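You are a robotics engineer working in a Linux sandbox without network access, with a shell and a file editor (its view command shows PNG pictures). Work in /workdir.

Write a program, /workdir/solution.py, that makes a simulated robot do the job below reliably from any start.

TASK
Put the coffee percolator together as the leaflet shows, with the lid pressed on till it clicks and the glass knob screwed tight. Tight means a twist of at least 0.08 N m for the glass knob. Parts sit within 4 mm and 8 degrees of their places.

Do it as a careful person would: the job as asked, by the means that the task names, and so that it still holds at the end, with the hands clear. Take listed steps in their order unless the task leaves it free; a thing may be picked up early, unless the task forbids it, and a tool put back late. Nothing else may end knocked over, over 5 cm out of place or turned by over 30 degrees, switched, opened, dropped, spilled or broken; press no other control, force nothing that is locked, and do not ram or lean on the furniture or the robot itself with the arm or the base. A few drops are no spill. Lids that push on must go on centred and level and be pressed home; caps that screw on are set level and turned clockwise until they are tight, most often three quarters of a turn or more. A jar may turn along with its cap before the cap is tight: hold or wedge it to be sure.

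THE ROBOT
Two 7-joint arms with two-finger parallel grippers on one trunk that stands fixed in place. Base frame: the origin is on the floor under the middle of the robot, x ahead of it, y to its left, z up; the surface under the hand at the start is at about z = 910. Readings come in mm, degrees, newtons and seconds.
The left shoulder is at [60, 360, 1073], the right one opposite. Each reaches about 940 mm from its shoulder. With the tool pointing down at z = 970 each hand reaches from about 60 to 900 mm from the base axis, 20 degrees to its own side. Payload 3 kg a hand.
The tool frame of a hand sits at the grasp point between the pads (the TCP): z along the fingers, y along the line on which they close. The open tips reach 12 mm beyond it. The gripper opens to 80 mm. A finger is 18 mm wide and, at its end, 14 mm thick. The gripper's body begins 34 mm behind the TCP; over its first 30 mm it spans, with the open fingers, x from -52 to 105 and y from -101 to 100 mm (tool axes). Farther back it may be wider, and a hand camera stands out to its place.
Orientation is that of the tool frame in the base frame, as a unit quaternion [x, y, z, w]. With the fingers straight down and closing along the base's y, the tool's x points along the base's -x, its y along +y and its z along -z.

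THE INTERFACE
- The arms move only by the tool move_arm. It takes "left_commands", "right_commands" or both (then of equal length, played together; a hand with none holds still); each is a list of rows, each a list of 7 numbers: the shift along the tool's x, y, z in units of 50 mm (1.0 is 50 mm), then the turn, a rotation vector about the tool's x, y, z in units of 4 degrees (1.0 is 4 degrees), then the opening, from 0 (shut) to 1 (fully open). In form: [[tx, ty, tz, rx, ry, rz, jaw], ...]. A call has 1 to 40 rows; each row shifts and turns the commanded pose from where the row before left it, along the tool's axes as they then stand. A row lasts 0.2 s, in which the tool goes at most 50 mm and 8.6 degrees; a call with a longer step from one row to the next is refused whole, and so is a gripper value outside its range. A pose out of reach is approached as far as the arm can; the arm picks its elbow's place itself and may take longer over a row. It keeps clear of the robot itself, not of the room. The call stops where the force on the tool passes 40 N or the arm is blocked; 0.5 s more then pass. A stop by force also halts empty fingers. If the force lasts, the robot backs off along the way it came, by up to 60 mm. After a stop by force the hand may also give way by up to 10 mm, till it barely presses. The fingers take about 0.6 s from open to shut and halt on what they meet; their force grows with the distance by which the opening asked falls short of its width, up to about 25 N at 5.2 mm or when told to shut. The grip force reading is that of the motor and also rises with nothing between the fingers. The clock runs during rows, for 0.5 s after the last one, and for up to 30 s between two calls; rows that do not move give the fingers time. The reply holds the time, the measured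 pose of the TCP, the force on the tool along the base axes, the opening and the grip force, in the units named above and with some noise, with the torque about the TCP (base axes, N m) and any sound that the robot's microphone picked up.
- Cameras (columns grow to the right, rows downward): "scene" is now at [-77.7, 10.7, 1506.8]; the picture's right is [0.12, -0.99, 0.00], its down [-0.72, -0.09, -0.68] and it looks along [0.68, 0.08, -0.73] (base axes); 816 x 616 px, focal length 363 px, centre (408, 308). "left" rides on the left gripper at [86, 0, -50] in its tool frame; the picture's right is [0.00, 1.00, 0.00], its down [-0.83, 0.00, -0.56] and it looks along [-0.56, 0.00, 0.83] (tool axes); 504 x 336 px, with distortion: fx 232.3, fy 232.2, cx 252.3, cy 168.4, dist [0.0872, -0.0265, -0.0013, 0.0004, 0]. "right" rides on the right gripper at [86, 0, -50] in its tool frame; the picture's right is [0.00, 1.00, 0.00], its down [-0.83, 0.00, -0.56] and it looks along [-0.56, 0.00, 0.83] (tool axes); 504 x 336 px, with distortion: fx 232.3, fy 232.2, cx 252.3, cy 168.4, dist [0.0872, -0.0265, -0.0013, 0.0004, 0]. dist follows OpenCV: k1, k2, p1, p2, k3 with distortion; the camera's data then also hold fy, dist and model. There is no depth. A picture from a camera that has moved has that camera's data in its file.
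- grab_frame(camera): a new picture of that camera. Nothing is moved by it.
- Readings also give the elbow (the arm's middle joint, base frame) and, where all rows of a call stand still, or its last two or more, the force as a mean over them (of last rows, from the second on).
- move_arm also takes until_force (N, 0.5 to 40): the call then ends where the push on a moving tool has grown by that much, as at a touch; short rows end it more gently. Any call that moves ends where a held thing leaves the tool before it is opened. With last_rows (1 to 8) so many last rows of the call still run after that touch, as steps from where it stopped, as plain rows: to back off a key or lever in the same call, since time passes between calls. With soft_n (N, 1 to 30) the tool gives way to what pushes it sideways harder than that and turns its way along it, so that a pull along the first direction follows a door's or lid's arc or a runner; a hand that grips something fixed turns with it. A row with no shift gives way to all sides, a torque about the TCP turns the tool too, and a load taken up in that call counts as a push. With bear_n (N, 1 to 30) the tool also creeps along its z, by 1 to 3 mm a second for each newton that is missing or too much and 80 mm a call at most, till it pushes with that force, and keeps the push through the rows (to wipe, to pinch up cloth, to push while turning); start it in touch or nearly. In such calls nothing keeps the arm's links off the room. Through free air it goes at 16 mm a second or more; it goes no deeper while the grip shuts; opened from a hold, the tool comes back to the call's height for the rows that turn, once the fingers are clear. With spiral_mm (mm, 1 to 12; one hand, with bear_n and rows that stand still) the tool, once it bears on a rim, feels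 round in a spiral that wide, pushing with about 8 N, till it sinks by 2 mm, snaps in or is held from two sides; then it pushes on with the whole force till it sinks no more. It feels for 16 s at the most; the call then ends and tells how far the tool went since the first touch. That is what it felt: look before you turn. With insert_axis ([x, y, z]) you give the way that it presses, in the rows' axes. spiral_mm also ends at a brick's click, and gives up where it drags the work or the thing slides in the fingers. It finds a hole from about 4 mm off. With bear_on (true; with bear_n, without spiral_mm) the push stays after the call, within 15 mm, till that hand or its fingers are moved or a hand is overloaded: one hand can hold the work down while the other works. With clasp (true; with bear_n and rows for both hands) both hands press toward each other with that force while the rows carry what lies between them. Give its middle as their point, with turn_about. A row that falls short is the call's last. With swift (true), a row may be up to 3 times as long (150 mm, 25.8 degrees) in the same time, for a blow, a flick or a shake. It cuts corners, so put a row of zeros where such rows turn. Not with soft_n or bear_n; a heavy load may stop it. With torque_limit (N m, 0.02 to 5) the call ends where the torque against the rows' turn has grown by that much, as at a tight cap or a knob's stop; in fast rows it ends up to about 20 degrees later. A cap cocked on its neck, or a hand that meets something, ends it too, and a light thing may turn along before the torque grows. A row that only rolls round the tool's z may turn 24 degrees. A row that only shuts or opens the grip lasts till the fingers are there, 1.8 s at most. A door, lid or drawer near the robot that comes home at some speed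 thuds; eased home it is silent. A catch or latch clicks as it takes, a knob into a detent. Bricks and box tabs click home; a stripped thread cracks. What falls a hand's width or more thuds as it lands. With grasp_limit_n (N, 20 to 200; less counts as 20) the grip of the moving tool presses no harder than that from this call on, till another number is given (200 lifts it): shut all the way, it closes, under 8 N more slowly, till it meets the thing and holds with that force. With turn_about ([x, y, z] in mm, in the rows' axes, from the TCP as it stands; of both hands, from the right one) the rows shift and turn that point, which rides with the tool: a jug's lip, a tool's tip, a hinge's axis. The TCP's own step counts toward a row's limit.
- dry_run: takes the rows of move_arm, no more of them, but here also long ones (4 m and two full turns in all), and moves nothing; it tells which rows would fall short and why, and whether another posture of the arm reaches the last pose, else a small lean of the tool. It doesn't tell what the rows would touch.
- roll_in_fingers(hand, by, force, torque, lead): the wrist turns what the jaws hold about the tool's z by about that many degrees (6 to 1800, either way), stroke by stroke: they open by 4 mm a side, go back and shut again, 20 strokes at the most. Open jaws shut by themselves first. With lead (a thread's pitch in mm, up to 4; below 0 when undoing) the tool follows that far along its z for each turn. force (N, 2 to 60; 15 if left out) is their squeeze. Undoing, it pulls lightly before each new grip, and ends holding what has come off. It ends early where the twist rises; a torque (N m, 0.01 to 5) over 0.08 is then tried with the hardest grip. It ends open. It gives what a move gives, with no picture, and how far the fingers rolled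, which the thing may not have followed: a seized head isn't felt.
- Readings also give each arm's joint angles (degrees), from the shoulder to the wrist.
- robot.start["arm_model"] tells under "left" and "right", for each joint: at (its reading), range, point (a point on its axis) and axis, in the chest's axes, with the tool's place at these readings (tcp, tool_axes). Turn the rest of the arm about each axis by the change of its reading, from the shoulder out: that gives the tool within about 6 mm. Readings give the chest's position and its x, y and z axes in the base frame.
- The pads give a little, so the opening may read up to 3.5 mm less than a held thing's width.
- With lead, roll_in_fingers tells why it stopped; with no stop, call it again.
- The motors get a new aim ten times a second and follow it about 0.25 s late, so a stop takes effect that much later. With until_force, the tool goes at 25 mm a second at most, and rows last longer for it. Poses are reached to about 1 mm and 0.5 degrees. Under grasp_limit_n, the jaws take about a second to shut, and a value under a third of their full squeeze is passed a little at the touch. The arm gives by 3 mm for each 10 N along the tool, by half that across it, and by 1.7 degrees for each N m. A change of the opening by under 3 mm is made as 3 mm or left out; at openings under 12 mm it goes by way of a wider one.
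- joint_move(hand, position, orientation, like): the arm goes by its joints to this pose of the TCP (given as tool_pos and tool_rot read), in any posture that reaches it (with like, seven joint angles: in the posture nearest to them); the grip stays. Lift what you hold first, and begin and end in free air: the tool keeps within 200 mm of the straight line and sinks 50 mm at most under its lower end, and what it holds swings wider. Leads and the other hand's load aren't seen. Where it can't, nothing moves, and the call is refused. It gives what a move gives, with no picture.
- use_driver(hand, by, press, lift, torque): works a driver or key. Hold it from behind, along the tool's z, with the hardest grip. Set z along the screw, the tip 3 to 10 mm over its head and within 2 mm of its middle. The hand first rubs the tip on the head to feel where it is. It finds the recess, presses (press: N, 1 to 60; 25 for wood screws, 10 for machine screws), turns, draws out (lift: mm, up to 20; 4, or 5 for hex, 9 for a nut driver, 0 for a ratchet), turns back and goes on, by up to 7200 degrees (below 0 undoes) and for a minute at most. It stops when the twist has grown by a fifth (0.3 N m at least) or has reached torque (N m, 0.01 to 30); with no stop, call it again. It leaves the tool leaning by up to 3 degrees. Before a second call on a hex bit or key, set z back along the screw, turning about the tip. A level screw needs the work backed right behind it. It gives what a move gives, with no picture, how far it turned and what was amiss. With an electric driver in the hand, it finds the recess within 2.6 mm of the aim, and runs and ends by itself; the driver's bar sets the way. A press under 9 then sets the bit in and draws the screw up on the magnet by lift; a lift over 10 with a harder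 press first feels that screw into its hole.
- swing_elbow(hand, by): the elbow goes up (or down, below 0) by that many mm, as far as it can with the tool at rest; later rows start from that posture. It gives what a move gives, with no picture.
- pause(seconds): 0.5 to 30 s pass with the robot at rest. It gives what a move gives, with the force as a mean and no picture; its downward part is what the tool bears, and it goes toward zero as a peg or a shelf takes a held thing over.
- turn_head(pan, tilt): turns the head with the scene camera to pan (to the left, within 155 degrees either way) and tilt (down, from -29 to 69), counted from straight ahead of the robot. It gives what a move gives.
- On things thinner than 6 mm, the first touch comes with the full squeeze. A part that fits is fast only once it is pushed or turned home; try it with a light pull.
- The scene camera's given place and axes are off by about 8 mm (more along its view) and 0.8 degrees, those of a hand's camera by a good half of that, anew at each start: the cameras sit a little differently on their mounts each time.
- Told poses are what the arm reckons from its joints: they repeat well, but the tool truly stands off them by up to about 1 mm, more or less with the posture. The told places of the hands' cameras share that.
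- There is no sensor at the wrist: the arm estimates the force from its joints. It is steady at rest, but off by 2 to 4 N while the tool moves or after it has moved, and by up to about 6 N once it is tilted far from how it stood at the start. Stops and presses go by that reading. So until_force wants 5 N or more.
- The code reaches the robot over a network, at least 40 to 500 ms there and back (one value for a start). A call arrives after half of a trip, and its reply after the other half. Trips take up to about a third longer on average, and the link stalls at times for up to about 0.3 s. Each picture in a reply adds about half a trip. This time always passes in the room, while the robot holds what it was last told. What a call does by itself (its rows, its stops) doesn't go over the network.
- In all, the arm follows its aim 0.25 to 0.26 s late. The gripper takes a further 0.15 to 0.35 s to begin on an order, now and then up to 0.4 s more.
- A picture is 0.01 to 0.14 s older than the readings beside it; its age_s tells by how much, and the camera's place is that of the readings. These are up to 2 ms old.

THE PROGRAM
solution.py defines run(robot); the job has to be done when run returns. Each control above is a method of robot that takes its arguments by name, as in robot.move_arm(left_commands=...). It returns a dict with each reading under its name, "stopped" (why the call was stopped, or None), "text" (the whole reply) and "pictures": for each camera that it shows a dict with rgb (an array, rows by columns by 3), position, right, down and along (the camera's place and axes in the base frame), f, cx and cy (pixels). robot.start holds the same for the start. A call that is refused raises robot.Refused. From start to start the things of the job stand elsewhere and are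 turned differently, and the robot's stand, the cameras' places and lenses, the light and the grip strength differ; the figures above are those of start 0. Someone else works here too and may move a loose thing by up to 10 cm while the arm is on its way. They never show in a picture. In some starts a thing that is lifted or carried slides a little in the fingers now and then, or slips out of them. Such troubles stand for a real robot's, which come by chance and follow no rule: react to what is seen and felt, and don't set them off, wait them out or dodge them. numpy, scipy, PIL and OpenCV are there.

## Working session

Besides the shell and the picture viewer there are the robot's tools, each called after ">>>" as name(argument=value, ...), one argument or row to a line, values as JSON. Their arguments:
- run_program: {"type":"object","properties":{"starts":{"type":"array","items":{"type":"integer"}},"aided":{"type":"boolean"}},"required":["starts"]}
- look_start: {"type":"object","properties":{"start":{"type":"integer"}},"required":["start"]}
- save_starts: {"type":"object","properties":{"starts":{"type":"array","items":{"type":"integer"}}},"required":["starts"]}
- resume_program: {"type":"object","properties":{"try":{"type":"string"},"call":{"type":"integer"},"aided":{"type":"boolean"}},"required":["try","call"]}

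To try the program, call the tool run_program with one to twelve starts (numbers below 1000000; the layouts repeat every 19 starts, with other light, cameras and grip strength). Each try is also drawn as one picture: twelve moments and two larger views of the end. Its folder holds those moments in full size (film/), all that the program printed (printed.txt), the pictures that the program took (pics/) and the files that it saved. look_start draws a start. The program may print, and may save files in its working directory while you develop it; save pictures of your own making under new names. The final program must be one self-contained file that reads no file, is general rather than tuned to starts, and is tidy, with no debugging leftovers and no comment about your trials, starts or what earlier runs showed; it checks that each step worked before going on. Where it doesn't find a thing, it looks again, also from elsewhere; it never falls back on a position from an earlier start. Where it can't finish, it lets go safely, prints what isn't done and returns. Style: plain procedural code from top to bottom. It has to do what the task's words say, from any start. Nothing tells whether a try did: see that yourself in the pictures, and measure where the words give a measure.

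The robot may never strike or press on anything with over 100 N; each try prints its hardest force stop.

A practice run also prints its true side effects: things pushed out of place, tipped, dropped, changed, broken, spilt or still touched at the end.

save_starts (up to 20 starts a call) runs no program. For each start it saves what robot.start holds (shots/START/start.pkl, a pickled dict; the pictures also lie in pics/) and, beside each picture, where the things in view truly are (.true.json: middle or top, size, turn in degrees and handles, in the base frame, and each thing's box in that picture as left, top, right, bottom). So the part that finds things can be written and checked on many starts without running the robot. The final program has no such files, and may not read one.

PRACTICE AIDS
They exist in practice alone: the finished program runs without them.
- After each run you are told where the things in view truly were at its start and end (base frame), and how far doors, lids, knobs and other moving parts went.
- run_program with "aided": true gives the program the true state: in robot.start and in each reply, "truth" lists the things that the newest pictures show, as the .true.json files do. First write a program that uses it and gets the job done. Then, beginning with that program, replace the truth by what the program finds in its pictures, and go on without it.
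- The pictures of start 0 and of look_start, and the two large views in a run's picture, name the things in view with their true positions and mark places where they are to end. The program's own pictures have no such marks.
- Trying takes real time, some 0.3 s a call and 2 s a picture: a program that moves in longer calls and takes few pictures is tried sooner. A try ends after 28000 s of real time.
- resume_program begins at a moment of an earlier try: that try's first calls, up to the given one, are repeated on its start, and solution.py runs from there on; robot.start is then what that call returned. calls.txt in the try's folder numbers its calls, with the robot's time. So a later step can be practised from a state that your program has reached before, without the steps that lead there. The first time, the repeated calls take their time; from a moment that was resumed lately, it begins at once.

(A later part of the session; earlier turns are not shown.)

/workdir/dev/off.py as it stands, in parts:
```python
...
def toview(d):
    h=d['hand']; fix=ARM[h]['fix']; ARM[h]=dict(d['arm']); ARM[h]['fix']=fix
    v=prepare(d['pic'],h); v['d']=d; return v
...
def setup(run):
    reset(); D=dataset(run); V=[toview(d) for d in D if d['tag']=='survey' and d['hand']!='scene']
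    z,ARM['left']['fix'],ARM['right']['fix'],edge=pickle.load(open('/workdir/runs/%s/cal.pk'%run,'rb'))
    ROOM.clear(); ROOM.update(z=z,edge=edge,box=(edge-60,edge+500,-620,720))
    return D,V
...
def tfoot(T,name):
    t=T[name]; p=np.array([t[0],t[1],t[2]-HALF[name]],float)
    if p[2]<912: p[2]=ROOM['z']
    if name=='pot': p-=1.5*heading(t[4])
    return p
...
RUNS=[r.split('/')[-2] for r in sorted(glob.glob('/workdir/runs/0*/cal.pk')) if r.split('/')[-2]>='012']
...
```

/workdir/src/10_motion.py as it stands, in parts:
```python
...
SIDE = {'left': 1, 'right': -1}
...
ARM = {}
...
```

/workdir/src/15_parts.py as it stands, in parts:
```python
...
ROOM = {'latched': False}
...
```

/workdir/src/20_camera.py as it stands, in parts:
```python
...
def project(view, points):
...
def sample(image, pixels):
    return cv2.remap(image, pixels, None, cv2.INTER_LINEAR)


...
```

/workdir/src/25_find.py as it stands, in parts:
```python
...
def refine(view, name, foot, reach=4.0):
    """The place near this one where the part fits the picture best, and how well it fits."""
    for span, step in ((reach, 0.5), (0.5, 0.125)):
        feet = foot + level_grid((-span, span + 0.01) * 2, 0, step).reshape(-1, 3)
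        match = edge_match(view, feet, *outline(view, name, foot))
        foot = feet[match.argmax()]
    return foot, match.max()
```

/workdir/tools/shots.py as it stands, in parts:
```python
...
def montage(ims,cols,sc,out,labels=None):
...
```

View /workdir/start0/pics/000_scene.png

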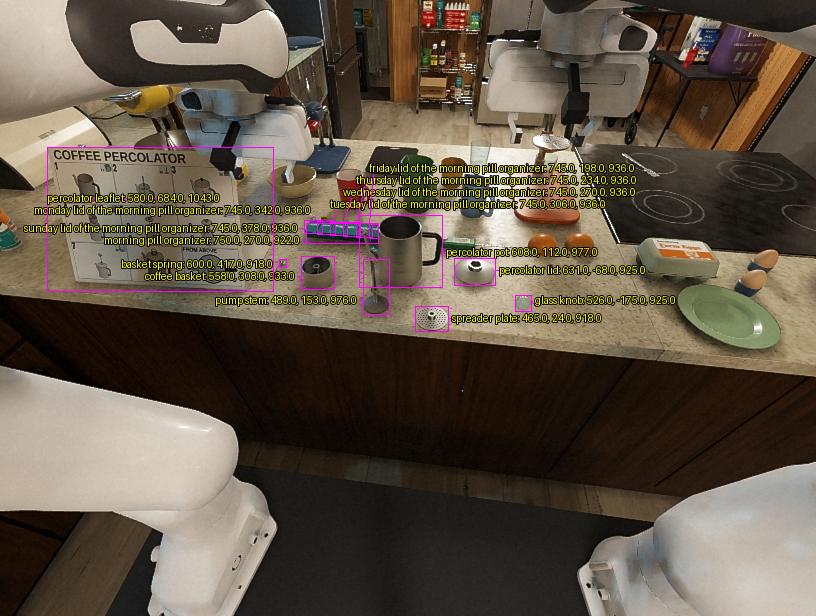

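```bash
cd /workdir/dev && cat ../tools/shots.py && time python t12.py 2>&1 | tail -70
```

```text
import sys,glob,pickle,cv2,numpy as np
def load(f):
    d=pickle.load(open(f,'rb')); d['pic']['rgb']=cv2.imdecode(d['pic'].pop('png'),1); d['file']=f; return d
def montage(ims,cols,sc,out,labels=None):
    ims=[cv2.resize(i,None,fx=sc,fy=sc,interpolation=cv2.INTER_AREA if sc<1 else cv2.INTER_CUBIC) for i in ims]
    h=max(i.shape[0] for i in ims); w=max(i.shape[1] for i in ims)
    W=np.zeros((h*((len(ims)+cols-1)//cols),w*cols,3),np.uint8)
    for k,i in enumerate(ims):
        if i.ndim==2: i=np.dstack([i]*3)
        i=np.ascontiguousarray(i)
        if labels: cv2.putText(i,str(labels[k]),(3,12),0,0.42,(255,255,0),1,cv2.LINE_AA)
        W[k//cols*h:k//cols*h+i.shape[0],k%cols*w:k%cols*w+i.shape[1]]=i
    cv2.imwrite('/workdir/view/'+out,W[:,:,::-1])
if __name__=='__main__':
    run,tag,cols,sc=sys.argv[1:5]
    D=[load(f) for f in sorted(glob.glob('/workdir/runs/%s/[0-9]*_?.pkl'%run))]
    D=[d for d in D if any(t in d['tag'] or d['file'].split('/')[-1].startswith(t) for t in tag.split(','))]
    montage([d['pic']['rgb'] for d in D],int(cols),float(sc),'a.png',[d['file'].split('/')[-1][:-4]+' '+d['tag'] for d in D])
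013_start1 095_l.pkl placed basket pot [-2.05  0.49  0.  ] 0.46
013_start14 130_r.pkl placed plate pot [ 2.2  -0.21  0.  ] 0.39
013_start16 046_r.pkl line stem pot [ 2.49 -1.47  0.  ] 0.47
013_start2 055_l.pkl placed stem pot [-1.62 -1.19  0.  ] 0.39
013_start2 055_l.pkl placed stem tip [-1.78 -1.28  0.  ] 0.52
013_start2 067_l.pkl line spring tip [-1.73 -1.33  0.  ] 0.55
013_start2 075_l.pkl placed spring tip [-1.47 -1.47  0.  ] 0.59
013_start2 087_l.pkl line basket tip [-1.63 -1.92  0.  ] 0.36
013_start2 151_l.pkl placed lid lid [-1.32 -1.63  0.  ] 0.38
013_start2 170_l.pkl line knob lid [-1.59 -1.85  0.  ] 0.42
013_start2 178_l.pkl placed knob lid [-1.72 -1.35  0.  ] 0.29
013_start8 067_l.pkl placed stem pot [-0.42 -2.41  0.  ] 0.39
013_start8 079_l.pkl line spring pot [ 0.18 -2.05  0.  ] 0.45
013_start8 087_l.pkl placed spring pot [-0.67 -2.38  0.  ] 0.38
013_start8 099_l.pkl line basket pot [ 0.4 -2.2  0. ] 0.42
013_start8 107_l.pkl placed basket pot [-1.64 -1.44  0.  ] 0.38
014_start14 187_r.pkl spot knob knob [ 2.07 -0.59  0.  ] 0.29
014_start15 096_l.pkl line spring pot [2.14 0.29 0.  ] 0.45
014_start15 118_l.pkl line basket pot [2.04 0.32 0.  ] 0.42
014_start15 174_l.pkl line lid pot [1.65 1.36 0.  ] 0.31
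014_start16 046_r.pkl line stem pot [ 2.41 -1.37  0.  ] 0.46
014_start20 046_l.pkl line stem pot [-2.99  1.11  0.  ] 0.38
014_start20 055_l.pkl placed stem pot [-2.71  0.76  0.  ] 0.43
014_start20 075_l.pkl placed spring pot [-2.56 -0.21  0.  ] 0.4
014_start20 095_l.pkl placed basket pot [-2.78  0.93  0.  ] 0.43
014_start23 067_l.pkl placed stem tip [ 0.53 -2.49  0.  ] 0.54
014_start23 079_l.pkl line spring tip [ 0.66 -2.38  0.  ] 0.55
014_start23 087_l.pkl placed spring tip [ 0.53 -1.99  0.  ] 0.6
014_start23 099_l.pkl line basket pot [ 1.81 -1.49  0.  ] 0.43
014_start23 099_l.pkl line basket tip [ 0.55 -2.18  0.  ] 0.52
014_start23 107_l.pkl placed basket tip [ 0.57 -1.94  0.  ] 0.52
014_start23 107_l.pkl placed basket basket [ 0.82 -1.86  0.  ] 0.5
014_start23 120_l.pkl line plate tip [ 0.76 -2.09  0.  ] 0.29
014_start23 128_l.pkl placed plate plate [ 0.78 -2.54  0.  ] 0.55
014_start23 153_l.pkl spot lid lid [ 1.18 -1.77  0.  ] 0.41
014_start23 183_l.pkl spot knob lid [ 0.98 -1.87  0.  ] 0.27
014_start25 037_l.pkl spot stem stem [-2.53 -1.81  0.  ] 0.2
014_start25 039_l.pkl spot stem stem [-2.52 -1.16  0.  ] 0.29
014_start25 047_l.pkl line stem pot [-2.13 -0.9   0.  ] 0.43
014_start25 056_l.pkl placed stem pot [-2.   -1.22  0.  ] 0.41
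014_start25 056_l.pkl placed stem tip [-2.82 -1.43  0.  ] 0.46
014_start25 060_l.pkl spot spring spring [-1.99 -1.46  0.  ] 0.27
014_start25 070_l.pkl line spring tip [-2.61 -1.26  0.  ] 0.49
014_start25 078_l.pkl placed spring pot [-2.09 -1.17  0.  ] 0.41
014_start25 078_l.pkl placed spring tip [-2.59 -2.24  0.  ] 0.57
014_start25 081_l.pkl spot basket basket [-0.65 -2.16  0.  ] 0.42
014_start25 083_l.pkl spot basket basket [-0.31 -2.24  0.  ] 0.42
014_start25 090_l.pkl line basket tip [-2.83 -2.3   0.  ] 0.48
014_start25 098_l.pkl placed basket pot [-2.08 -1.17  0.  ] 0.41
014_start25 098_l.pkl placed basket tip [-2.57 -2.01  0.  ] 0.38
014_start25 098_l.pkl placed basket basket [-1.75 -1.99  0.  ] 0.47
basket hi  n 11 bias [ 0.32 -0.47] sd [1.05 0.69] q [0.4  0.41 0.45 0.5 ]
basket in  n 11 bias [0.35 0.61] sd [1.23 0.79] q [0.46 0.46 0.49 0.52]
basket lo  n 11 bias [ 0.09 -0.45] sd [1.16 0.68] q [0.4  0.42 0.49 0.56]
knob hi    n 11 bias [-0.71  0.24] sd [0.83 0.82] q [0.26 0.27 0.29 0.38]
knob lo    n 11 bias [0.24 0.14] sd [0.73 0.67] q [0.25 0.25 0.26 0.31]
lid hi     n 15 bias [-0.37  0.15] sd [0.42 0.68] q [0.37 0.38 0.41 0.48]
lid in     n 55 bias [-0.16  0.29] sd [0.89 0.64] q [0.23 0.26 0.38 0.45]
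lid lo     n 14 bias [-0.42  0.05] sd [0.48 0.59] q [0.38 0.39 0.44 0.49]
plate hi   n 12 bias [-0.12  0.03] sd [0.69 0.6 ] q [0.35 0.39 0.41 0.46]
plate in   n 11 bias [-0.18  0.15] sd [0.72 0.87] q [0.45 0.49 0.54 0.55]
plate lo   n 12 bias [0.26 0.24] sd [0.55 0.57] q [0.31 0.34 0.44 0.47]
pot        n106 bias [0.17 0.21] sd [1.36 0.94] q [0.31 0.36 0.43 0.49]
pot hi     n  8 bias [ 0.21 -0.33] sd [1.06 0.48] q [0.45 0.45 0.47 0.5 ]
pot lo     n  4 bias [0.06 0.02] sd [1.09 0.63] q [0.43 0.43 0.45 0.48]
spring hi  n 22 bias [ 0.43 -0.03] sd [0.81 0.79] q [0.22 0.25 0.27 0.32]
spring lo  n 22 bias [ 0.25 -0.17] sd [0.65 0.58] q [0.23 0.24 0.27 0.37]
stem hi    n 17 bias [0.08 0.15] sd [1.05 0.9 ] q [0.2  0.28 0.33 0.38]
stem lo    n 17 bias [0.25 0.43] sd [0.87 0.83] q [0.29 0.3  0.37 0.4 ]
tip        n 70 bias [0.18 0.68] sd [1.19 0.8 ] q [0.27 0.35 0.51 0.65]
real	0m12.063s
user	0m10.881s
sys	0m0.409s
```

```bash
cd /workdir/dev && cat > t13.py <<'E'
from off import *
rng=np.random.default_rng(0)
for run in RUNS:
    D,V=setup(run)
    print('==',run,ARM['left']['fix'],ARM['right']['fix'],round(ROOM['z'],2))
    for d in D:
        w=d['tag'].split()
        if w[0] not in('line',) or d['hand']=='scene': continue
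        n={'stem':'pot','lid':'pot','knob':'lid'}.get(w[1],'tip')
        if n=='pot': continue
        v=toview(d); a=d['arm']
        c=tfoot(d['TRUE'],'stem' if n=='tip' else n)
        c[2]=ROOM['z']+(0 if n=='tip' else 129)
        p,q=refine(v,n,c,6 if n=='tip' else 4)
        e=(p-c)@a['axes']; ih=(tfoot(d['TRUE'],w[1])-a['at'])@a['axes']
        print(d['hand'][0],w[1][:4],'yaw %4.0f t%3.0f'%(a['yaw'],a['tilt']),'err tool',e[:2],'base',(p-c)[:2],'inhand y %.1f  net y %.1f'%(ih[1],e[1]+ih[1]))
E
python t13.py
```

```text
== 012_start3 [-0.16  0.1   1.76 -0.08  0.51 -0.69] [ 1.2  -4.36  3.01 -0.45  0.21  0.33] 909.5
l spri yaw -182 t  0 err tool [1.89 0.43] base [ 1.88 -0.5 ] inhand y 0.1  net y 0.6
l bask yaw -182 t -0 err tool [2.03 0.8 ] base [ 2.   -0.88] inhand y 0.3  net y 1.1
r plat yaw  182 t -0 err tool [-0.74 -0.4 ] base [-0.75  0.38] inhand y 0.2  net y -0.2
r knob yaw  182 t  0 err tool [-0.62 -0.39] base [-0.62  0.38] inhand y 0.7  net y 0.3
== 012_start8 [ 0.91  4.23  1.42 -0.75  0.21  0.38] [-1.39  0.19 -1.64 -0.31  0.07  0.31] 909.6
l spri yaw -174 t-12 err tool [-0.31  0.6 ] base [-0.25 -0.62] inhand y 0.0  net y 0.6
l spri yaw -175 t-12 err tool [0.09 0.38] base [ 0.12 -0.38] inhand y -0.3  net y 0.1
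l bask yaw -175 t-12 err tool [-0.77  0.44] base [-0.75 -0.5 ] inhand y -0.5  net y -0.0
l plat yaw -175 t-12 err tool [-1.11  1.4 ] base [-1.  -1.5] inhand y 0.2  net y 1.6
r knob yaw  180 t-24 err tool [ 0.46 -0.  ] base [0.5 0. ] inhand y -0.4  net y -0.4
== 013_start1 [ 3.24 -1.38 -4.02  0.09 -0.04 -0.17] [-4.85  3.97  0.48 -0.1  -0.18  0.24] 909.89
l spri yaw -178 t-12 err tool [-0.98 -0.03] base [-1.  0.] inhand y -0.3  net y -0.3
l bask yaw -178 t  0 err tool [-1.13  0.08] base [-1.12 -0.12] inhand y 0.2  net y 0.3
r plat yaw  184 t -0 err tool [0.12 0.01] base [0.12 0.  ] inhand y 0.7  net y 0.7
r knob yaw  184 t  0 err tool [-0.03  0.37] base [ 0.   -0.38] inhand y -0.1  net y 0.3
== 013_start14 [ 6.85 -0.81  4.24 -0.24 -0.05  0.37] [ 5.41 -5.52  0.31 -0.37  0.21  0.09] 909.54
r spri yaw  171 t-12 err tool [0.86 0.74] base [ 0.75 -0.88] inhand y -0.6  net y 0.1
r bask yaw  171 t-24 err tool [1.38 0.78] base [ 1.38 -1.  ] inhand y -0.8  net y -0.0
r plat yaw  171 t-12 err tool [ 0.83 -0.26] base [0.88 0.12] inhand y 0.1  net y -0.2
r knob yaw  186 t-12 err tool [0.61 1.2 ] base [ 0.75 -1.12] inhand y -1.0  net y 0.2
== 013_start15 [ 1.98  1.71 -4.24 -0.05  0.15 -0.26] [ 2.59  2.31  6.19  0.14  0.03 -0.2 ] 909.95
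== 013_start16 [ 2.51  2.62 -2.56 -0.22 -0.53 -0.35] [-3.81  1.13 -0.29 -0.41 -0.09  0.32] 909.51
== 013_start2 [-2.76 -3.84 -0.71  0.14  0.54  0.27] [ -1.06  -0.84 -16.8    0.21   0.26   0.16] 909.85
l spri yaw -164 t -0 err tool [-1.93  0.89] base [-1.62 -1.38] inhand y 0.1  net y 1.0
l bask yaw -164 t  0 err tool [-2.08  1.36] base [-1.62 -1.88] inhand y -0.4  net y 0.9
l plat yaw -164 t  0 err tool [-0.82  1.07] base [-0.5  -1.25] inhand y 0.0  net y 1.1
l knob yaw -164 t-24 err tool [-1.78  1.41] base [-1.5  -1.88] inhand y 0.4  net y 1.8
== 013_start8 [ 0.75  4.4   1.74 -0.72  0.24  0.37] [-1.25  0.06 -1.89 -0.33  0.06  0.33] 909.75
l spri yaw -177 t  0 err tool [-0.17  1.12] base [-0.12 -1.12] inhand y 0.1  net y 1.2
l bask yaw -177 t  0 err tool [-0.05  1.  ] base [ 0. -1.] inhand y -0.2  net y 0.8
r plat yaw  183 t -0 err tool [ 0.88 -0.07] base [0.88 0.12] inhand y 0.3  net y 0.2
r knob yaw  183 t  0 err tool [1.24 0.19] base [ 1.25 -0.12] inhand y -0.2  net y 0.0
== 014_start14 [ 6.83 -0.64  3.89 -0.23 -0.03  0.42] [ 5.47 -5.54 -0.08 -0.37  0.2   0.12] 909.69
r spri yaw  166 t -0 err tool [0.43 1.18] base [ 0.12 -1.25] inhand y 0.1  net y 1.3
r bask yaw  166 t-24 err tool [0.86 0.66] base [ 0.75 -0.88] inhand y 0.0  net y 0.7
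r plat yaw  166 t -0 err tool [0.88 0.94] base [ 0.62 -1.12] inhand y 0.1  net y 1.1
r knob yaw  166 t-12 err tool [1.3  0.18] base [ 1.25 -0.5 ] inhand y -0.2  net y -0.0
== 014_start15 [ 2.09  1.5  -3.78 -0.06  0.15 -0.25] [ 2.62  2.66  6.63  0.19  0.03 -0.23] 909.5
l spri yaw -156 t -0 err tool [0.46 0.2 ] base [0.5 0. ] inhand y -0.6  net y -0.4
l bask yaw -156 t  0 err tool [0.24 0.38] base [ 0.38 -0.25] inhand y -0.2  net y 0.2
l plat yaw -156 t-12 err tool [0.51 0.37] base [ 0.62 -0.12] inhand y 0.4  net y 0.7
l knob yaw -156 t -0 err tool [1.04 0.73] base [ 1.25 -0.25] inhand y -0.4  net y 0.3
== 014_start16 [ 2.48  2.55 -2.38 -0.2  -0.5  -0.35] [-3.8   1.38 -0.43 -0.37 -0.09  0.31] 909.64
== 014_start20 [ 0.95 -2.01 -1.46  0.26 -0.01  0.08] [-0.61 -0.54 -1.59  0.05 -0.05  0.1 ] 909.62
l spri yaw -178 t-12 err tool [-1.21 -0.29] base [-1.25  0.25] inhand y -0.0  net y -0.3
l bask yaw -178 t  0 err tool [-0.99 -0.29] base [-1.    0.25] inhand y -0.3  net y -0.6
r plat yaw  184 t -0 err tool [-0.25 -0.02] base [-0.25  0.  ] inhand y 0.9  net y 0.9
r knob yaw  184 t -0 err tool [0.05 1.01] base [ 0.12 -1.  ] inhand y 0.6  net y 1.6
== 014_start23 [  2.13  -2.31 -11.37   0.13   0.18   0.29] [ 1.99  1.97  1.04  0.45 -0.43  0.64] 909.56
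l spri yaw -169 t -0 err tool [0.17 2.45] base [ 0.62 -2.38] inhand y -0.0  net y 2.4
l bask yaw -169 t -0 err tool [0.08 2.3 ] base [ 0.5  -2.25] inhand y -0.3  net y 2.0
l plat yaw -169 t -0 err tool [0.34 2.23] base [ 0.75 -2.12] inhand y 0.2  net y 2.4
r knob yaw  201 t-24 err tool [-0.48  0.34] base [-0.38 -0.5 ] inhand y 0.4  net y 0.7
== 014_start25 [ 0.68  0.56  0.27 -0.2  -0.07  0.18] [-0.55 -3.09  3.89 -0.18  0.23  0.15] 909.75
l spri yaw -182 t-12 err tool [-2.53  1.32] base [-2.62 -1.25] inhand y -0.6  net y 0.7
l bask yaw -182 t-12 err tool [-2.72  2.48] base [-2.88 -2.38] inhand y -1.4  net y 1.1
r plat yaw  175 t -0 err tool [-0.62  0.05] base [-0.62  0.  ] inhand y -0.0  net y 0.0
r knob yaw  175 t -0 err tool [0.16 0.36] base [ 0.12 -0.38] inhand y 0.3  net y 0.6
```

```bash
cd /workdir/dev && cat > t14.py <<'E'
from off import *
ims=[];lab=[]
for run in ('014_start23','014_start20'):
    D,V=setup(run)
    for tag in ('survey','spot spring','spot lid','line spring'):
        d=[d for d in D if d['tag']==tag and d['hand']!='scene'][0]
        v=toview(d); a=d['arm']; im=cv2.resize(v['rgb'],None,fx=2,fy=2,interpolation=cv2.INTER_CUBIC)
        for s in (1,-1):
            for x in (-9,9):
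                for z in (12,0,-10):
                    u=project(v,a['at']+a['axes']@[x,s*a['width']/2,z]); cv2.circle(im,(int(u[0]*2+.5),int(u[1]*2+.5)),2,(255,0,0),-1)
        ims.append(im[330:,200:800]); lab.append(run+tag+' %.1f'%a['width'])
montage(ims,2,1,'a.png',lab)
E
python t14.py
```

```text
(no output)
```

View /workdir/view/a.png

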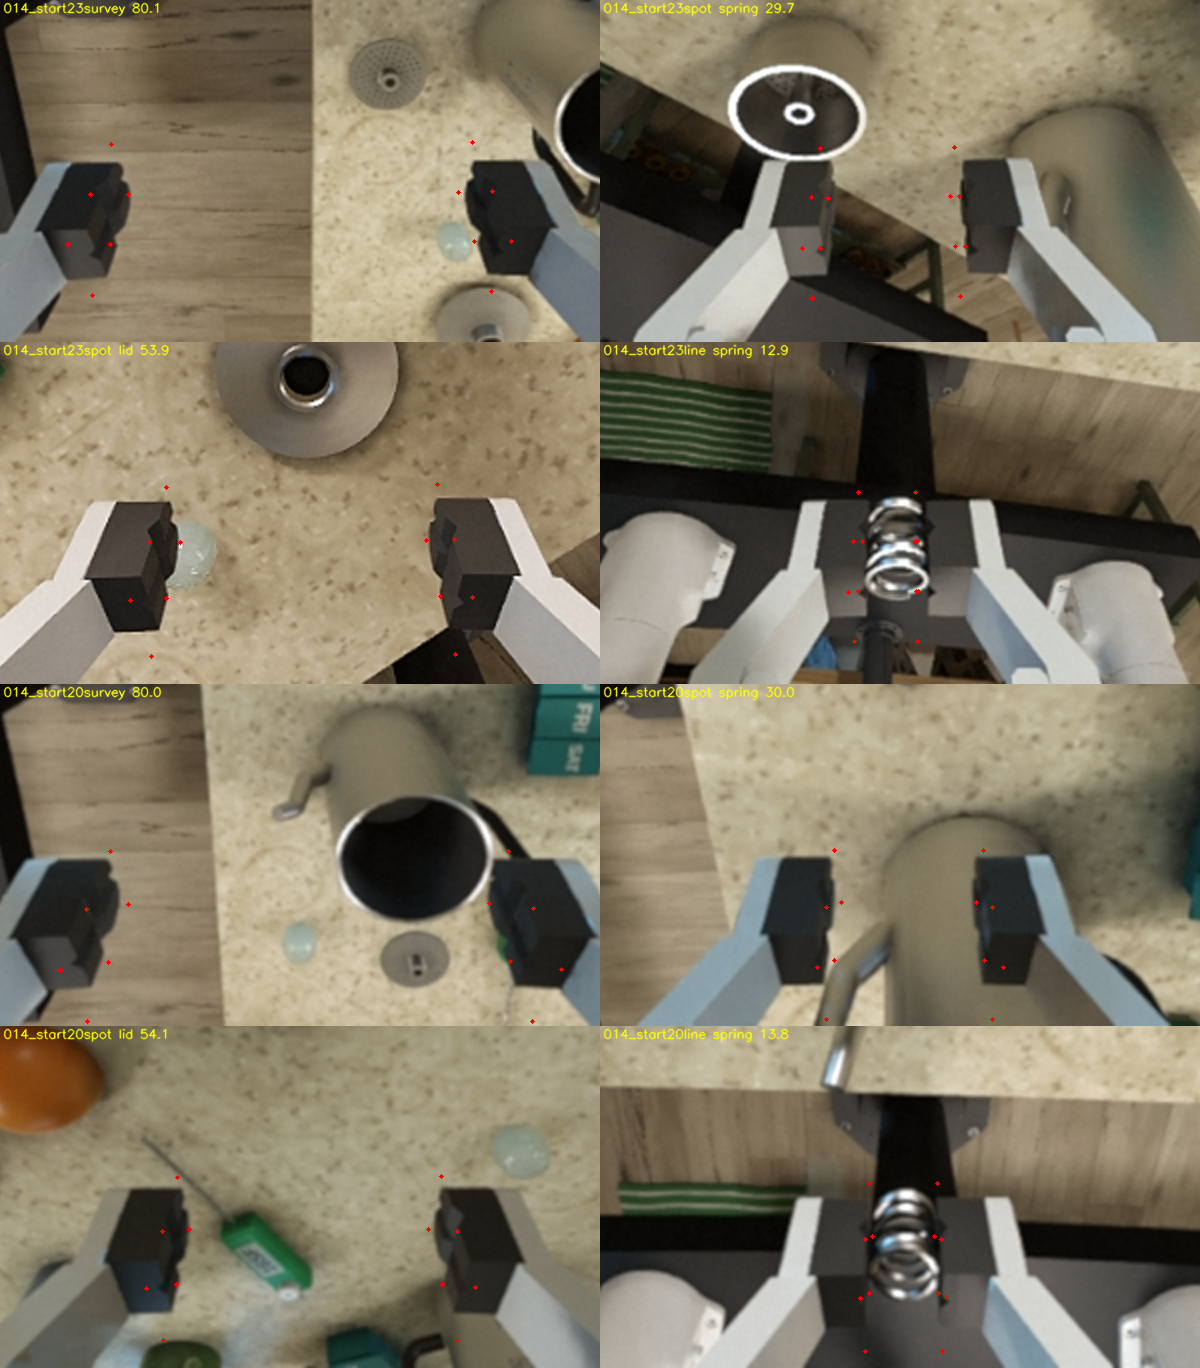

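```bash
cd /workdir/dev && cat > t15.py <<'E'
from off import *
def tip_marks(views):
    view=views[0]; hand=view['hand']; a=view['d']['arm']
    grey=np.mean([v['log'].mean(2) for v in views],0)
    steps=np.arange(-4,4.01,0.1); out=[];ims=[]
    for side in (1,-1):
        ys,zs=np.meshgrid(49+np.arange(-12,12,.1),np.arange(-12,18,.1))
        pts=np.stack([9+0*ys,side*ys,zs],-1)
        flat=cv2.GaussianBlur(sample(grey,project(view,a['at']+pts@a['axes'].T)),(0,0),4)
        ims.append(np.clip((flat-2.8)*90,0,255).astype(np.uint8)[::-1])
        py=np.diff(flat[80:160].mean(0)); k=70+py[70:170].argmax()
        pz=np.diff(flat[:,k-60:k-20].mean(1)); m=160+pz[160:270].argmax()
        out.append((side*ys[0,k],zs[m,0],py[k]*10,pz[m]*10))
    return np.array(out),ims
R=[];I=[]
for run in RUNS:
    D,V=setup(run)
    for h in SIDE:
        m,ims=tip_marks([v for v in V if v['hand']==h]); I+=ims
        print(run,h,'mid y %.2f half %.2f z %.2f dz %.2f'%(m[:,0].mean(),(m[0,0]-m[1,0])/2,m[:,1].mean(),m[0,1]-m[1,1]),m[:,2:].ravel())
        R.append((m[:,0].mean(),(m[0,0]-m[1,0])/2,m[:,1].mean()))
print(np.mean(R,0),np.std(R,0))
montage(I,12,.5,'a.png')
E
python t15.py
```

```text
012_start3 left mid y 1.55 half 48.85 z 9.25 dz 0.10 [0.93 0.5  1.02 0.4 ]
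012_start3 right mid y 0.55 half 48.65 z 8.45 dz 0.10 [0.97 0.51 0.95 0.49]
012_start8 left mid y -0.80 half 48.30 z 8.05 dz -0.30 [0.87 0.11 0.95 0.39]
012_start8 right mid y -0.55 half 49.05 z 9.45 dz 0.10 [1.03 0.58 1.01 0.57]
013_start1 left mid y -0.45 half 49.35 z 8.85 dz -0.10 [0.98 0.14 1.06 0.45]
013_start1 right mid y 0.55 half 48.95 z 8.90 dz 0.20 [1.12 0.53 1.11 0.29]
013_start14 left mid y 0.25 half 48.55 z 8.20 dz 0.00 [0.92 0.43 0.99 0.2 ]
013_start14 right mid y 0.20 half 49.70 z 10.90 dz 0.00 [1.03 0.62 0.99 0.7 ]
013_start15 left mid y 0.90 half 49.20 z 9.30 dz 0.00 [0.79 0.41 0.87 0.33]
013_start15 right mid y 0.70 half 49.60 z 10.10 dz 0.20 [0.93 0.29 0.92 0.56]
013_start16 left mid y 0.60 half 49.90 z 10.50 dz -0.20 [0.85 0.33 0.92 0.44]
013_start16 right mid y 0.80 half 49.10 z 9.70 dz 0.00 [0.8  0.37 0.79 0.56]
013_start2 left mid y 0.00 half 48.20 z 8.55 dz -0.10 [0.91 0.35 0.98 0.49]
013_start2 right mid y 0.15 half 49.15 z 9.05 dz 0.10 [1.03 0.5  1.01 0.69]
013_start8 left mid y -0.35 half 48.35 z 8.55 dz -0.30 [0.87 0.12 0.95 0.39]
013_start8 right mid y -0.60 half 49.10 z 9.15 dz 0.10 [1.03 0.57 1.01 0.57]
014_start14 left mid y -0.05 half 48.35 z 8.85 dz -0.10 [0.91 0.43 1.   0.19]
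014_start14 right mid y 0.35 half 49.65 z 10.90 dz 0.20 [1.02 0.64 1.   0.76]
014_start15 left mid y 1.20 half 49.10 z 9.65 dz 0.10 [0.78 0.4  0.87 0.34]
014_start15 right mid y 1.10 half 49.50 z 10.15 dz 0.10 [0.94 0.29 0.92 0.53]
014_start16 left mid y 0.80 half 49.90 z 10.75 dz -0.10 [0.85 0.32 0.91 0.43]
014_start16 right mid y 0.70 half 49.20 z 9.35 dz 0.10 [0.8  0.37 0.79 0.49]
014_start20 left mid y -1.30 half 49.40 z 10.20 dz -0.20 [0.84 0.31 0.89 0.44]
014_start20 right mid y 0.30 half 49.30 z 9.35 dz 0.10 [0.86 0.47 0.84 0.35]
014_start23 left mid y 0.95 half 48.05 z 7.35 dz -0.10 [0.89 0.36 0.96 0.55]
014_start23 right mid y 0.25 half 48.95 z 8.65 dz -0.30 [1.14 0.55 1.07 0.62]
014_start25 left mid y -0.90 half 48.00 z 8.15 dz 0.10 [0.88 0.3  0.94 0.37]
014_start25 right mid y 0.35 half 48.75 z 9.10 dz 0.20 [0.84 0.52 0.84 0.42]
[ 0.26 49.01  9.26] [0.68 0.53 0.89]
```

View /workdir/view/a.png

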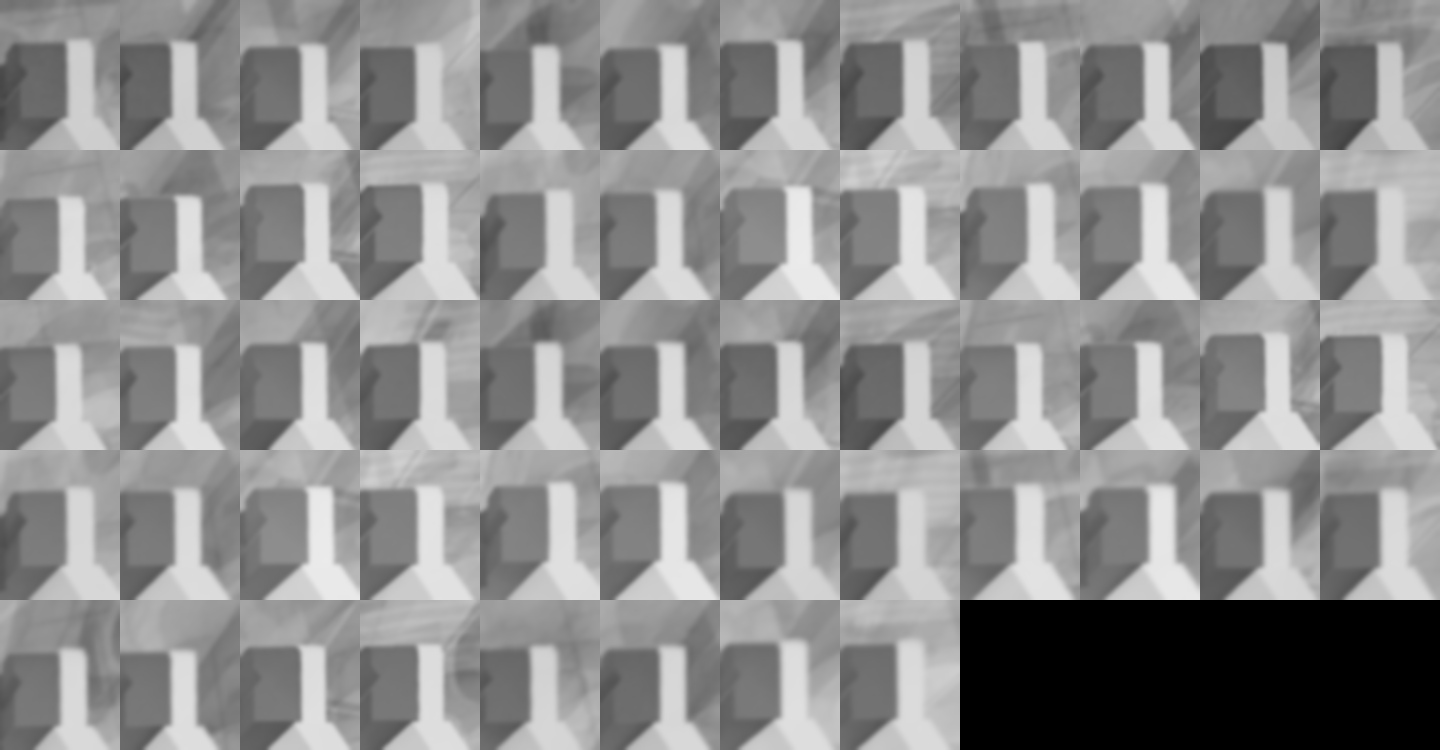

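```bash
cd /workdir/dev && cat > t16.py <<'E'
from off import *
def mid(view):
    a=view['d']['arm']; grey=view['log'].mean(2); out=[]
    for side in (1,-1):
        ys,zs=np.meshgrid(a['width']/2+9+np.arange(-5,5,.1),np.arange(-4,4,.1))
        pts=np.stack([9+0*ys,side*ys,zs],-1)
        flat=cv2.GaussianBlur(sample(grey,project(view,a['at']+pts@a['axes'].T)),(0,0),4)
        py=np.diff(flat.mean(0)); k=py.argmax(); out.append(side*(ys[0,k]+.05))
    return (out[0]+out[1])/2,(out[0]-out[1])/2-a['width']/2
for run in ('014_start23','014_start25','012_start3'):
    D,V=setup(run)
    for h in SIDE:
        print(run,h,' | '.join('%s w%.0f t%.0f %.1f %.1f'%(d['tag'][:9],d['arm']['width'],d['arm']['tilt'],*mid(toview(d))) for d in D if d['hand']==h))
d=D[0]['pic']; print({k:v for k,v in d.items() if k!='rgb'})
E
python t16.py
```

```text
014_start23 left survey w80 t-15 0.9 8.0 | survey w80 t-20 1.4 7.8 | survey w80 t-25 2.3 8.9 | survey w80 t-35 1.6 8.9 | survey w80 t-10 1.4 9.4 | survey w80 t5 -0.7 8.6 | survey w80 t-15 0.0 9.3 | spot pot w24 t0 -0.3 9.4 | spot pot w24 t0 -0.7 9.5 | spot pot w23 t-0 -0.8 9.4 | spot stem w29 t-12 1.8 9.0 | spot stem w29 t-12 1.8 8.9 | lifted st w8 t-12 1.9 9.0 | line stem w8 t-12 1.9 9.2 | over stem w8 t-12 1.8 9.1 | in stem w8 t-12 1.9 9.1 | placed st w30 t-12 2.2 9.2 | spot spri w30 t-0 2.1 9.0 | spot spri w30 t0 1.7 9.1 | lifted sp w13 t0 1.8 9.1 | line spri w13 t-0 2.1 9.3 | over spri w13 t-0 2.1 9.3 | in spring w13 t-0 1.9 9.3 | placed sp w30 t0 2.3 9.2 | spot bask w25 t-0 0.0 8.7 | spot bask w25 t-0 0.1 8.7 | lifted ba w14 t-0 -0.1 8.8 | line bask w14 t-0 2.1 9.1 | over bask w14 t-0 2.1 9.3 | in basket w14 t-0 1.9 9.2 | placed ba w25 t-0 2.1 9.3 | spot plat w36 t0 -0.8 9.3 | spot plat w36 t0 -0.8 9.3 | lifted pl w16 t-0 -1.0 9.2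 | line plat w16 t-0 2.1 9.1 | over plat w16 t-0 2.2 9.1 | in plate w16 t-0 2.1 9.2 | placed pl w36 t0 2.2 9.2 | spot lid w17 t0 1.6 8.9 | pressed l w17 t0 1.7 8.9 | spot knob w54 t-0 1.6 8.4 | rolled w51 t-0 1.8 8.6 | rolled w51 t0 1.6 8.7 | screwed w54 t-0 1.8 8.7
014_start23 right survey w80 t-15 0.2 8.9 | survey w80 t-20 0.2 8.7 | survey w80 t-25 -0.1 8.8 | survey w80 t-35 0.0 9.1 | survey w80 t-10 -0.1 8.9 | survey w80 t5 0.8 9.1 | survey w80 t-15 0.6 9.0 | spot lid w54 t-24 -0.1 9.0 | spot lid w54 t-24 0.2 9.0 | lifted li w32 t-24 0.0 9.1 | line lid w32 t-24 0.2 9.2 | over lid w32 t-24 -0.2 9.2 | in lid w32 t-24 0.0 9.1 | placed li w54 t-24 -0.2 9.4 | spot knob w54 t-24 0.2 9.3 | spot knob w54 t-24 0.2 9.3 | lifted kn w33 t-24 -0.0 9.2 | line knob w33 t-24 0.2 9.2 | over knob w33 t-24 0.0 9.2 | in knob w33 t-24 0.3 9.1 | placed kn w54 t-24 -0.1 9.0
014_start25 left survey w80 t-15 -0.9 8.0 | survey w80 t-20 -0.6 7.8 | survey w80 t-25 1.5 7.4 | survey w80 t-35 1.5 7.5 | survey w80 t-10 1.4 8.0 | survey w80 t5 -0.9 9.6 | survey w80 t-15 1.5 9.3 | spot stem w30 t-24 1.5 9.3 | spot stem w30 t-24 1.7 9.2 | lifted st w8 t-24 1.8 9.2 | line stem w8 t-24 1.5 8.8 | over stem w8 t-24 1.4 8.8 | in stem w8 t-24 1.6 8.8 | placed st w30 t-24 1.6 8.5 | spot spri w30 t-12 1.1 9.5 | spot spri w30 t-12 1.0 9.4 | lifted sp w14 t-12 1.0 9.3 | line spri w14 t-12 1.3 8.7 | over spri w14 t-12 1.5 8.7 | in spring w14 t-12 1.5 8.7 | placed sp w30 t-12 1.4 8.6 | spot bask w25 t-12 -0.9 8.8 | spot bask w25 t-12 -1.1 8.8 | lifted ba w14 t-12 -0.9 8.8 | line bask w14 t-12 1.2 8.6 | over bask w14 t-12 1.6 8.7 | in basket w14 t-12 1.4 8.7 | placed ba w24 t-12 1.6 8.6
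014_start25 right survey w80 t-15 0.3 8.8 | survey w80 t-20 0.2 8.9 | survey w80 t-25 0.6 8.9 | survey w80 t-35 0.8 9.1 | survey w80 t-10 0.4 9.0 | survey w80 t5 0.6 8.6 | survey w80 t-15 0.8 9.0 | spot plat w36 t-0 0.5 8.9 | spot plat w36 t-0 0.4 9.0 | lifted pl w17 t-0 0.4 9.0 | line plat w17 t-0 0.5 9.2 | over plat w17 t-0 0.3 9.1 | in plate w17 t-0 0.4 9.2 | placed pl w36 t-0 0.5 9.1 | spot lid w54 t0 0.2 9.0 | spot lid w54 t0 0.4 8.8 | lifted li w32 t0 0.4 9.0 | line lid w32 t-0 0.5 9.1 | over lid w32 t-0 0.5 9.1 | in lid w32 t-0 0.4 9.1 | placed li w54 t0 0.3 9.2 | spot lid w16 t0 0.2 9.0 | pressed l w16 t-0 0.2 9.0 | spot knob w54 t-0 0.3 8.9 | spot knob w54 t-0 0.7 9.0 | lifted kn w33 t-0 0.3 9.0 | line knob w33 t-0 0.6 9.1 | over knob w33 t-0 0.4 9.0 | in knob w33 t-0 0.6 9.0 | placed kn w54 t-0 0.7 9.2 | spot knob w54 t0 0.4 9.1 | rolled w51 t-0 0.5 8.9 | rolled w51 t-0 0.5 8.7 | screwed w54 t-0 0.0 8.7
012_start3 left survey w80 t-15 1.6 8.9 | survey w80 t-20 1.5 8.9 | survey w80 t-25 0.7 9.8 | survey w80 t-35 -0.2 9.4 | survey w80 t-10 0.4 10.2 | survey w80 t5 -0.1 8.2 | survey w80 t-15 -1.1 9.1 | spot stem w30 t-0 1.3 9.0 | spot stem w30 t-0 1.1 9.1 | lifted st w8 t-0 1.5 9.2 | line stem w8 t-0 0.2 9.5 | over stem w8 t-0 0.2 9.5 | in stem w8 t-0 0.6 9.5 | placed st w30 t-0 0.4 9.7 | spot spri w30 t0 -0.5 8.8 | spot spri w30 t-0 -0.2 8.9 | lifted sp w14 t0 -0.3 9.0 | line spri w13 t0 0.5 9.5 | over spri w13 t0 0.1 9.5 | in spring w13 t0 0.4 9.5 | placed sp w30 t-0 0.5 9.8 | spot bask w25 t-0 -1.3 9.1 | spot bask w25 t-0 -1.2 9.1 | lifted ba w14 t-0 -1.3 9.2 | line bask w14 t-0 0.5 9.6 | over bask w14 t-0 0.2 9.7 | in basket w14 t-0 0.3 9.6 | placed ba w25 t-0 0.4 9.7 | end w0 t-0 -0.8 7.9
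012_start3 right survey w80 t-15 0.5 8.7 | survey w80 t-20 0.5 8.7 | survey w80 t-25 0.0 8.8 | survey w80 t-35 0.4 8.7 | survey w80 t-10 0.1 8.8 | survey w80 t5 1.0 8.8 | survey w80 t-15 0.1 9.1 | spot plat w36 t-0 0.7 9.2 | spot plat w36 t-0 0.7 9.2 | lifted pl w16 t0 0.8 9.2 | line plat w16 t-0 0.1 9.1 | over plat w16 t-0 0.2 9.1 | in plate w16 t-0 0.2 9.0 | placed pl w36 t-0 0.2 9.0 | spot lid w54 t0 0.9 9.0 | spot lid w54 t0 0.5 8.9 | lifted li w32 t0 0.7 9.0 | line lid w32 t0 0.0 9.0 | over lid w32 t-0 0.4 9.0 | in lid w32 t-0 -0.1 9.1 | placed li w54 t-0 0.1 9.0 | spot lid w17 t0 0.7 9.1 | pressed l w17 t-0 0.0 9.1 | spot knob w54 t0 0.7 9.2 | spot knob w54 t0 0.5 9.0 | lifted kn w33 t-0 0.7 9.1 | line knob w33 t0 0.3 9.0 | over knob w33 t0 0.2 8.9 | in knob w33 t0 0.0 9.0 | placed kn w54 t0 0.3 9.0 | spot knob w54 t-0 0.1 8.9 | rolled w51 t0 0.6 9.1 | rolled w51 t-0 0.9 9.0 | screwed w54 t-0 0.9 8.9
{'position': array([ 581.2,  239.8, 1290. ]), 'right': array([ 1., -0.,  0.]), 'down': array([-0.  , -0.95,  0.33]), 'along': array([ 0.  , -0.33, -0.95]), 'f': 232.3, 'cx': 252.3, 'cy': 168.4, 'fy': 232.2, 'dist': array([ 0.09, -0.03, -0.  ,  0.  ,  0.  ]), 'model': 'radial', 'age_s': 0.024}
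```

```bash
cd /workdir/dev && cat > t17.py <<'E'
from off import *
for run in ('014_start23','014_start25'):
    D,V=setup(run)
    for h in SIDE:
      for d in [d for d in D if d['hand']==h][:12]:
        v=toview(d);a=d['arm']
        print(run,h,d['tag'][:10],'yaw %.0f t%.0f'%(a['yaw'],a['tilt']),(v['position']-a['at'])@a['axes'],Rotation.from_matrix(a['axes'].T@v['axes']).as_euler('xyz',degrees=True),v['age_s'])
E
python t17.py; cat ../start0/pics/000_left.json
```

```text
014_start23 left survey yaw -90 t-15 [ 84.6    0.14 -49.75] [-34.25   0.07  89.86] 0.039
014_start23 left survey yaw -100 t-20 [ 83.98   0.87 -49.74] [-34.08   0.    89.96] 0.049
014_start23 left survey yaw -180 t-25 [ 86.1    1.69 -48.81] [-34.14  -0.02  89.91] 0.042
014_start23 left survey yaw -195 t-35 [ 86.15   1.01 -48.58] [-34.18  -0.03  89.89] 0.022
014_start23 left survey yaw -185 t-10 [ 86.98   1.09 -48.14] [-34.26   0.02  90.01] 0.026
014_start23 left survey yaw -10 t5 [ 85.6   -0.98 -48.58] [-34.26  -0.1   90.06] 0.029
014_start23 left survey yaw 80 t-15 [ 86.95  -0.26 -48.84] [-34.27  -0.    90.04] 0.027
014_start23 left spot pot yaw 69 t0 [ 87.22  -0.6  -49.04] [-34.15  -0.1   90.02] 0.032
014_start23 left spot pot yaw 69 t0 [ 87.36  -1.08 -49.04] [-34.16  -0.08  90.03] 0.04
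014_start23 left spot pot yaw 69 t-0 [ 87.19  -1.18 -49.26] [-34.2    0.    90.01] 0.017
014_start23 left spot stem yaw -129 t-12 [ 85.4    1.21 -49.3 ] [-34.3    0.05  89.91] 0.027
014_start23 left spot stem yaw -128 t-12 [ 85.16   1.44 -49.24] [-34.24  -0.    90.04] 0.034
014_start23 right survey yaw 90 t-15 [ 86.2    0.19 -50.68] [-34.27   0.02  90.16] 0.025
014_start23 right survey yaw 100 t-20 [ 85.74  -0.14 -50.82] [-34.19  -0.09  89.94] 0.035
014_start23 right survey yaw 180 t-25 [ 86.08  -0.36 -50.82] [-34.16  -0.03  90.04] 0.031
014_start23 right survey yaw 195 t-35 [ 86.53  -0.37 -50.52] [-34.31  -0.12  89.92] 0.021
014_start23 right survey yaw 185 t-10 [ 86.24  -0.56 -50.41] [-34.18  -0.05  89.95] 0.022
014_start23 right survey yaw 10 t5 [ 86.26   0.4  -50.65] [-34.17  -0.03  89.95] 0.034
014_start23 right survey yaw -80 t-15 [ 86.34   0.19 -50.36] [-34.18  -0.04  89.94] 0.03
014_start23 right spot lid yaw 144 t-24 [ 85.91  -0.4  -50.49] [-34.21   0.06  90.02] 0.046
014_start23 right spot lid yaw 144 t-24 [ 86.2   -0.08 -50.21] [-34.35  -0.02  90.03] 0.033
014_start23 right lifted lid yaw 144 t-24 [ 85.9   -0.23 -50.81] [-34.15  -0.07  90.03] 0.05
014_start23 right line lid yaw 200 t-24 [ 86.28  -0.06 -50.44] [-34.24  -0.03  90.02] 0.031
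014_start23 right over lid yaw 200 t-24 [ 86.27  -0.53 -50.77] [-34.24  -0.02  90.03] 0.038
014_start25 left survey yaw -90 t-15 [ 84.99  -1.32 -49.24] [-34.19  -0.07  90.04] 0.037
014_start25 left survey yaw -100 t-20 [ 84.64  -0.97 -49.41] [-34.22  -0.13  90.03] 0.019
014_start25 left survey yaw -180 t-25 [ 83.94   1.05 -49.76] [-34.14  -0.06  90.01] 0.041
014_start25 left survey yaw -195 t-35 [ 84.27   1.04 -49.68] [-34.27  -0.    90.04] 0.023
014_start25 left survey yaw -185 t-10 [ 85.14   0.71 -48.83] [-34.36   0.    89.91] 0.031
014_start25 left survey yaw -10 t5 [ 87.44  -1.44 -48.82] [-34.15   0.06  90.  ] 0.038
014_start25 left survey yaw 80 t-15 [ 86.99   1.01 -48.62] [-34.24   0.05  89.99] 0.041
014_start25 left spot stem yaw 71 t-24 [ 87.09   0.88 -48.88] [-34.2    0.07  90.01] 0.014
014_start25 left spot stem yaw 71 t-24 [ 86.79   1.15 -48.47] [-34.24  -0.03  89.99] 0.022
014_start25 left lifted ste yaw 71 t-24 [ 86.74   1.28 -48.5 ] [-34.26  -0.02  89.98] 0.029
014_start25 left line stem yaw -182 t-24 [ 84.52   0.94 -49.75] [-34.23   0.03  90.03] 0.046
014_start25 left over stem yaw -182 t-24 [ 84.17   0.84 -49.55] [-34.26  -0.04  89.96] 0.045
014_start25 right survey yaw 90 t-15 [ 86.14  -0.18 -50.48] [-34.27  -0.01  90.01] 0.02
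014_start25 right survey yaw 100 t-20 [ 86.41  -0.24 -50.47] [-34.21  -0.03  90.05] 0.023
014_start25 right survey yaw 180 t-25 [ 86.41  -0.07 -50.34] [-34.27   0.01  89.96] 0.024
014_start25 right survey yaw 195 t-35 [ 86.57   0.4  -50.79] [-34.15  -0.02  90.04] 0.023
014_start25 right survey yaw 185 t-10 [ 86.56  -0.16 -50.7 ] [-34.25   0.02  89.99] 0.041
014_start25 right survey yaw 10 t5 [ 85.73   0.09 -50.72] [-34.16  -0.05  89.95] 0.025
014_start25 right survey yaw -80 t-15 [ 86.32   0.4  -50.57] [-34.13   0.02  90.05] 0.027
014_start25 right spot plate yaw 26 t-0 [ 85.88  -0.04 -50.83] [-34.15  -0.02  89.93] 0.017
014_start25 right spot plate yaw 26 t-0 [ 86.15  -0.14 -50.83] [-34.16  -0.03  89.94] 0.038
014_start25 right lifted pla yaw 26 t-0 [ 85.79  -0.09 -50.73] [-34.16  -0.06  89.95] 0.045
014_start25 right line plate yaw 175 t-0 [ 86.6   0.1 -50.7] [-34.28  -0.02  90.06] 0.021
014_start25 right over plate yaw 175 t-0 [ 86.48  -0.09 -50.4 ] [-34.29  -0.01  90.08] 0.019
{"position": [419.8, 344.5, 1252.7], "right": [0.0002, 1.0, -0.0015], "down": [0.8263, 0.0007, 0.5631], "along": [0.5631, -0.0013, -0.8263], "f": 232.3, "cx": 252.3, "cy": 168.4, "fy": 232.2, "dist": [0.0872, -0.0265, -0.0013, 0.0004, 0], "model": "radial", "age_s": 0.101}
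```

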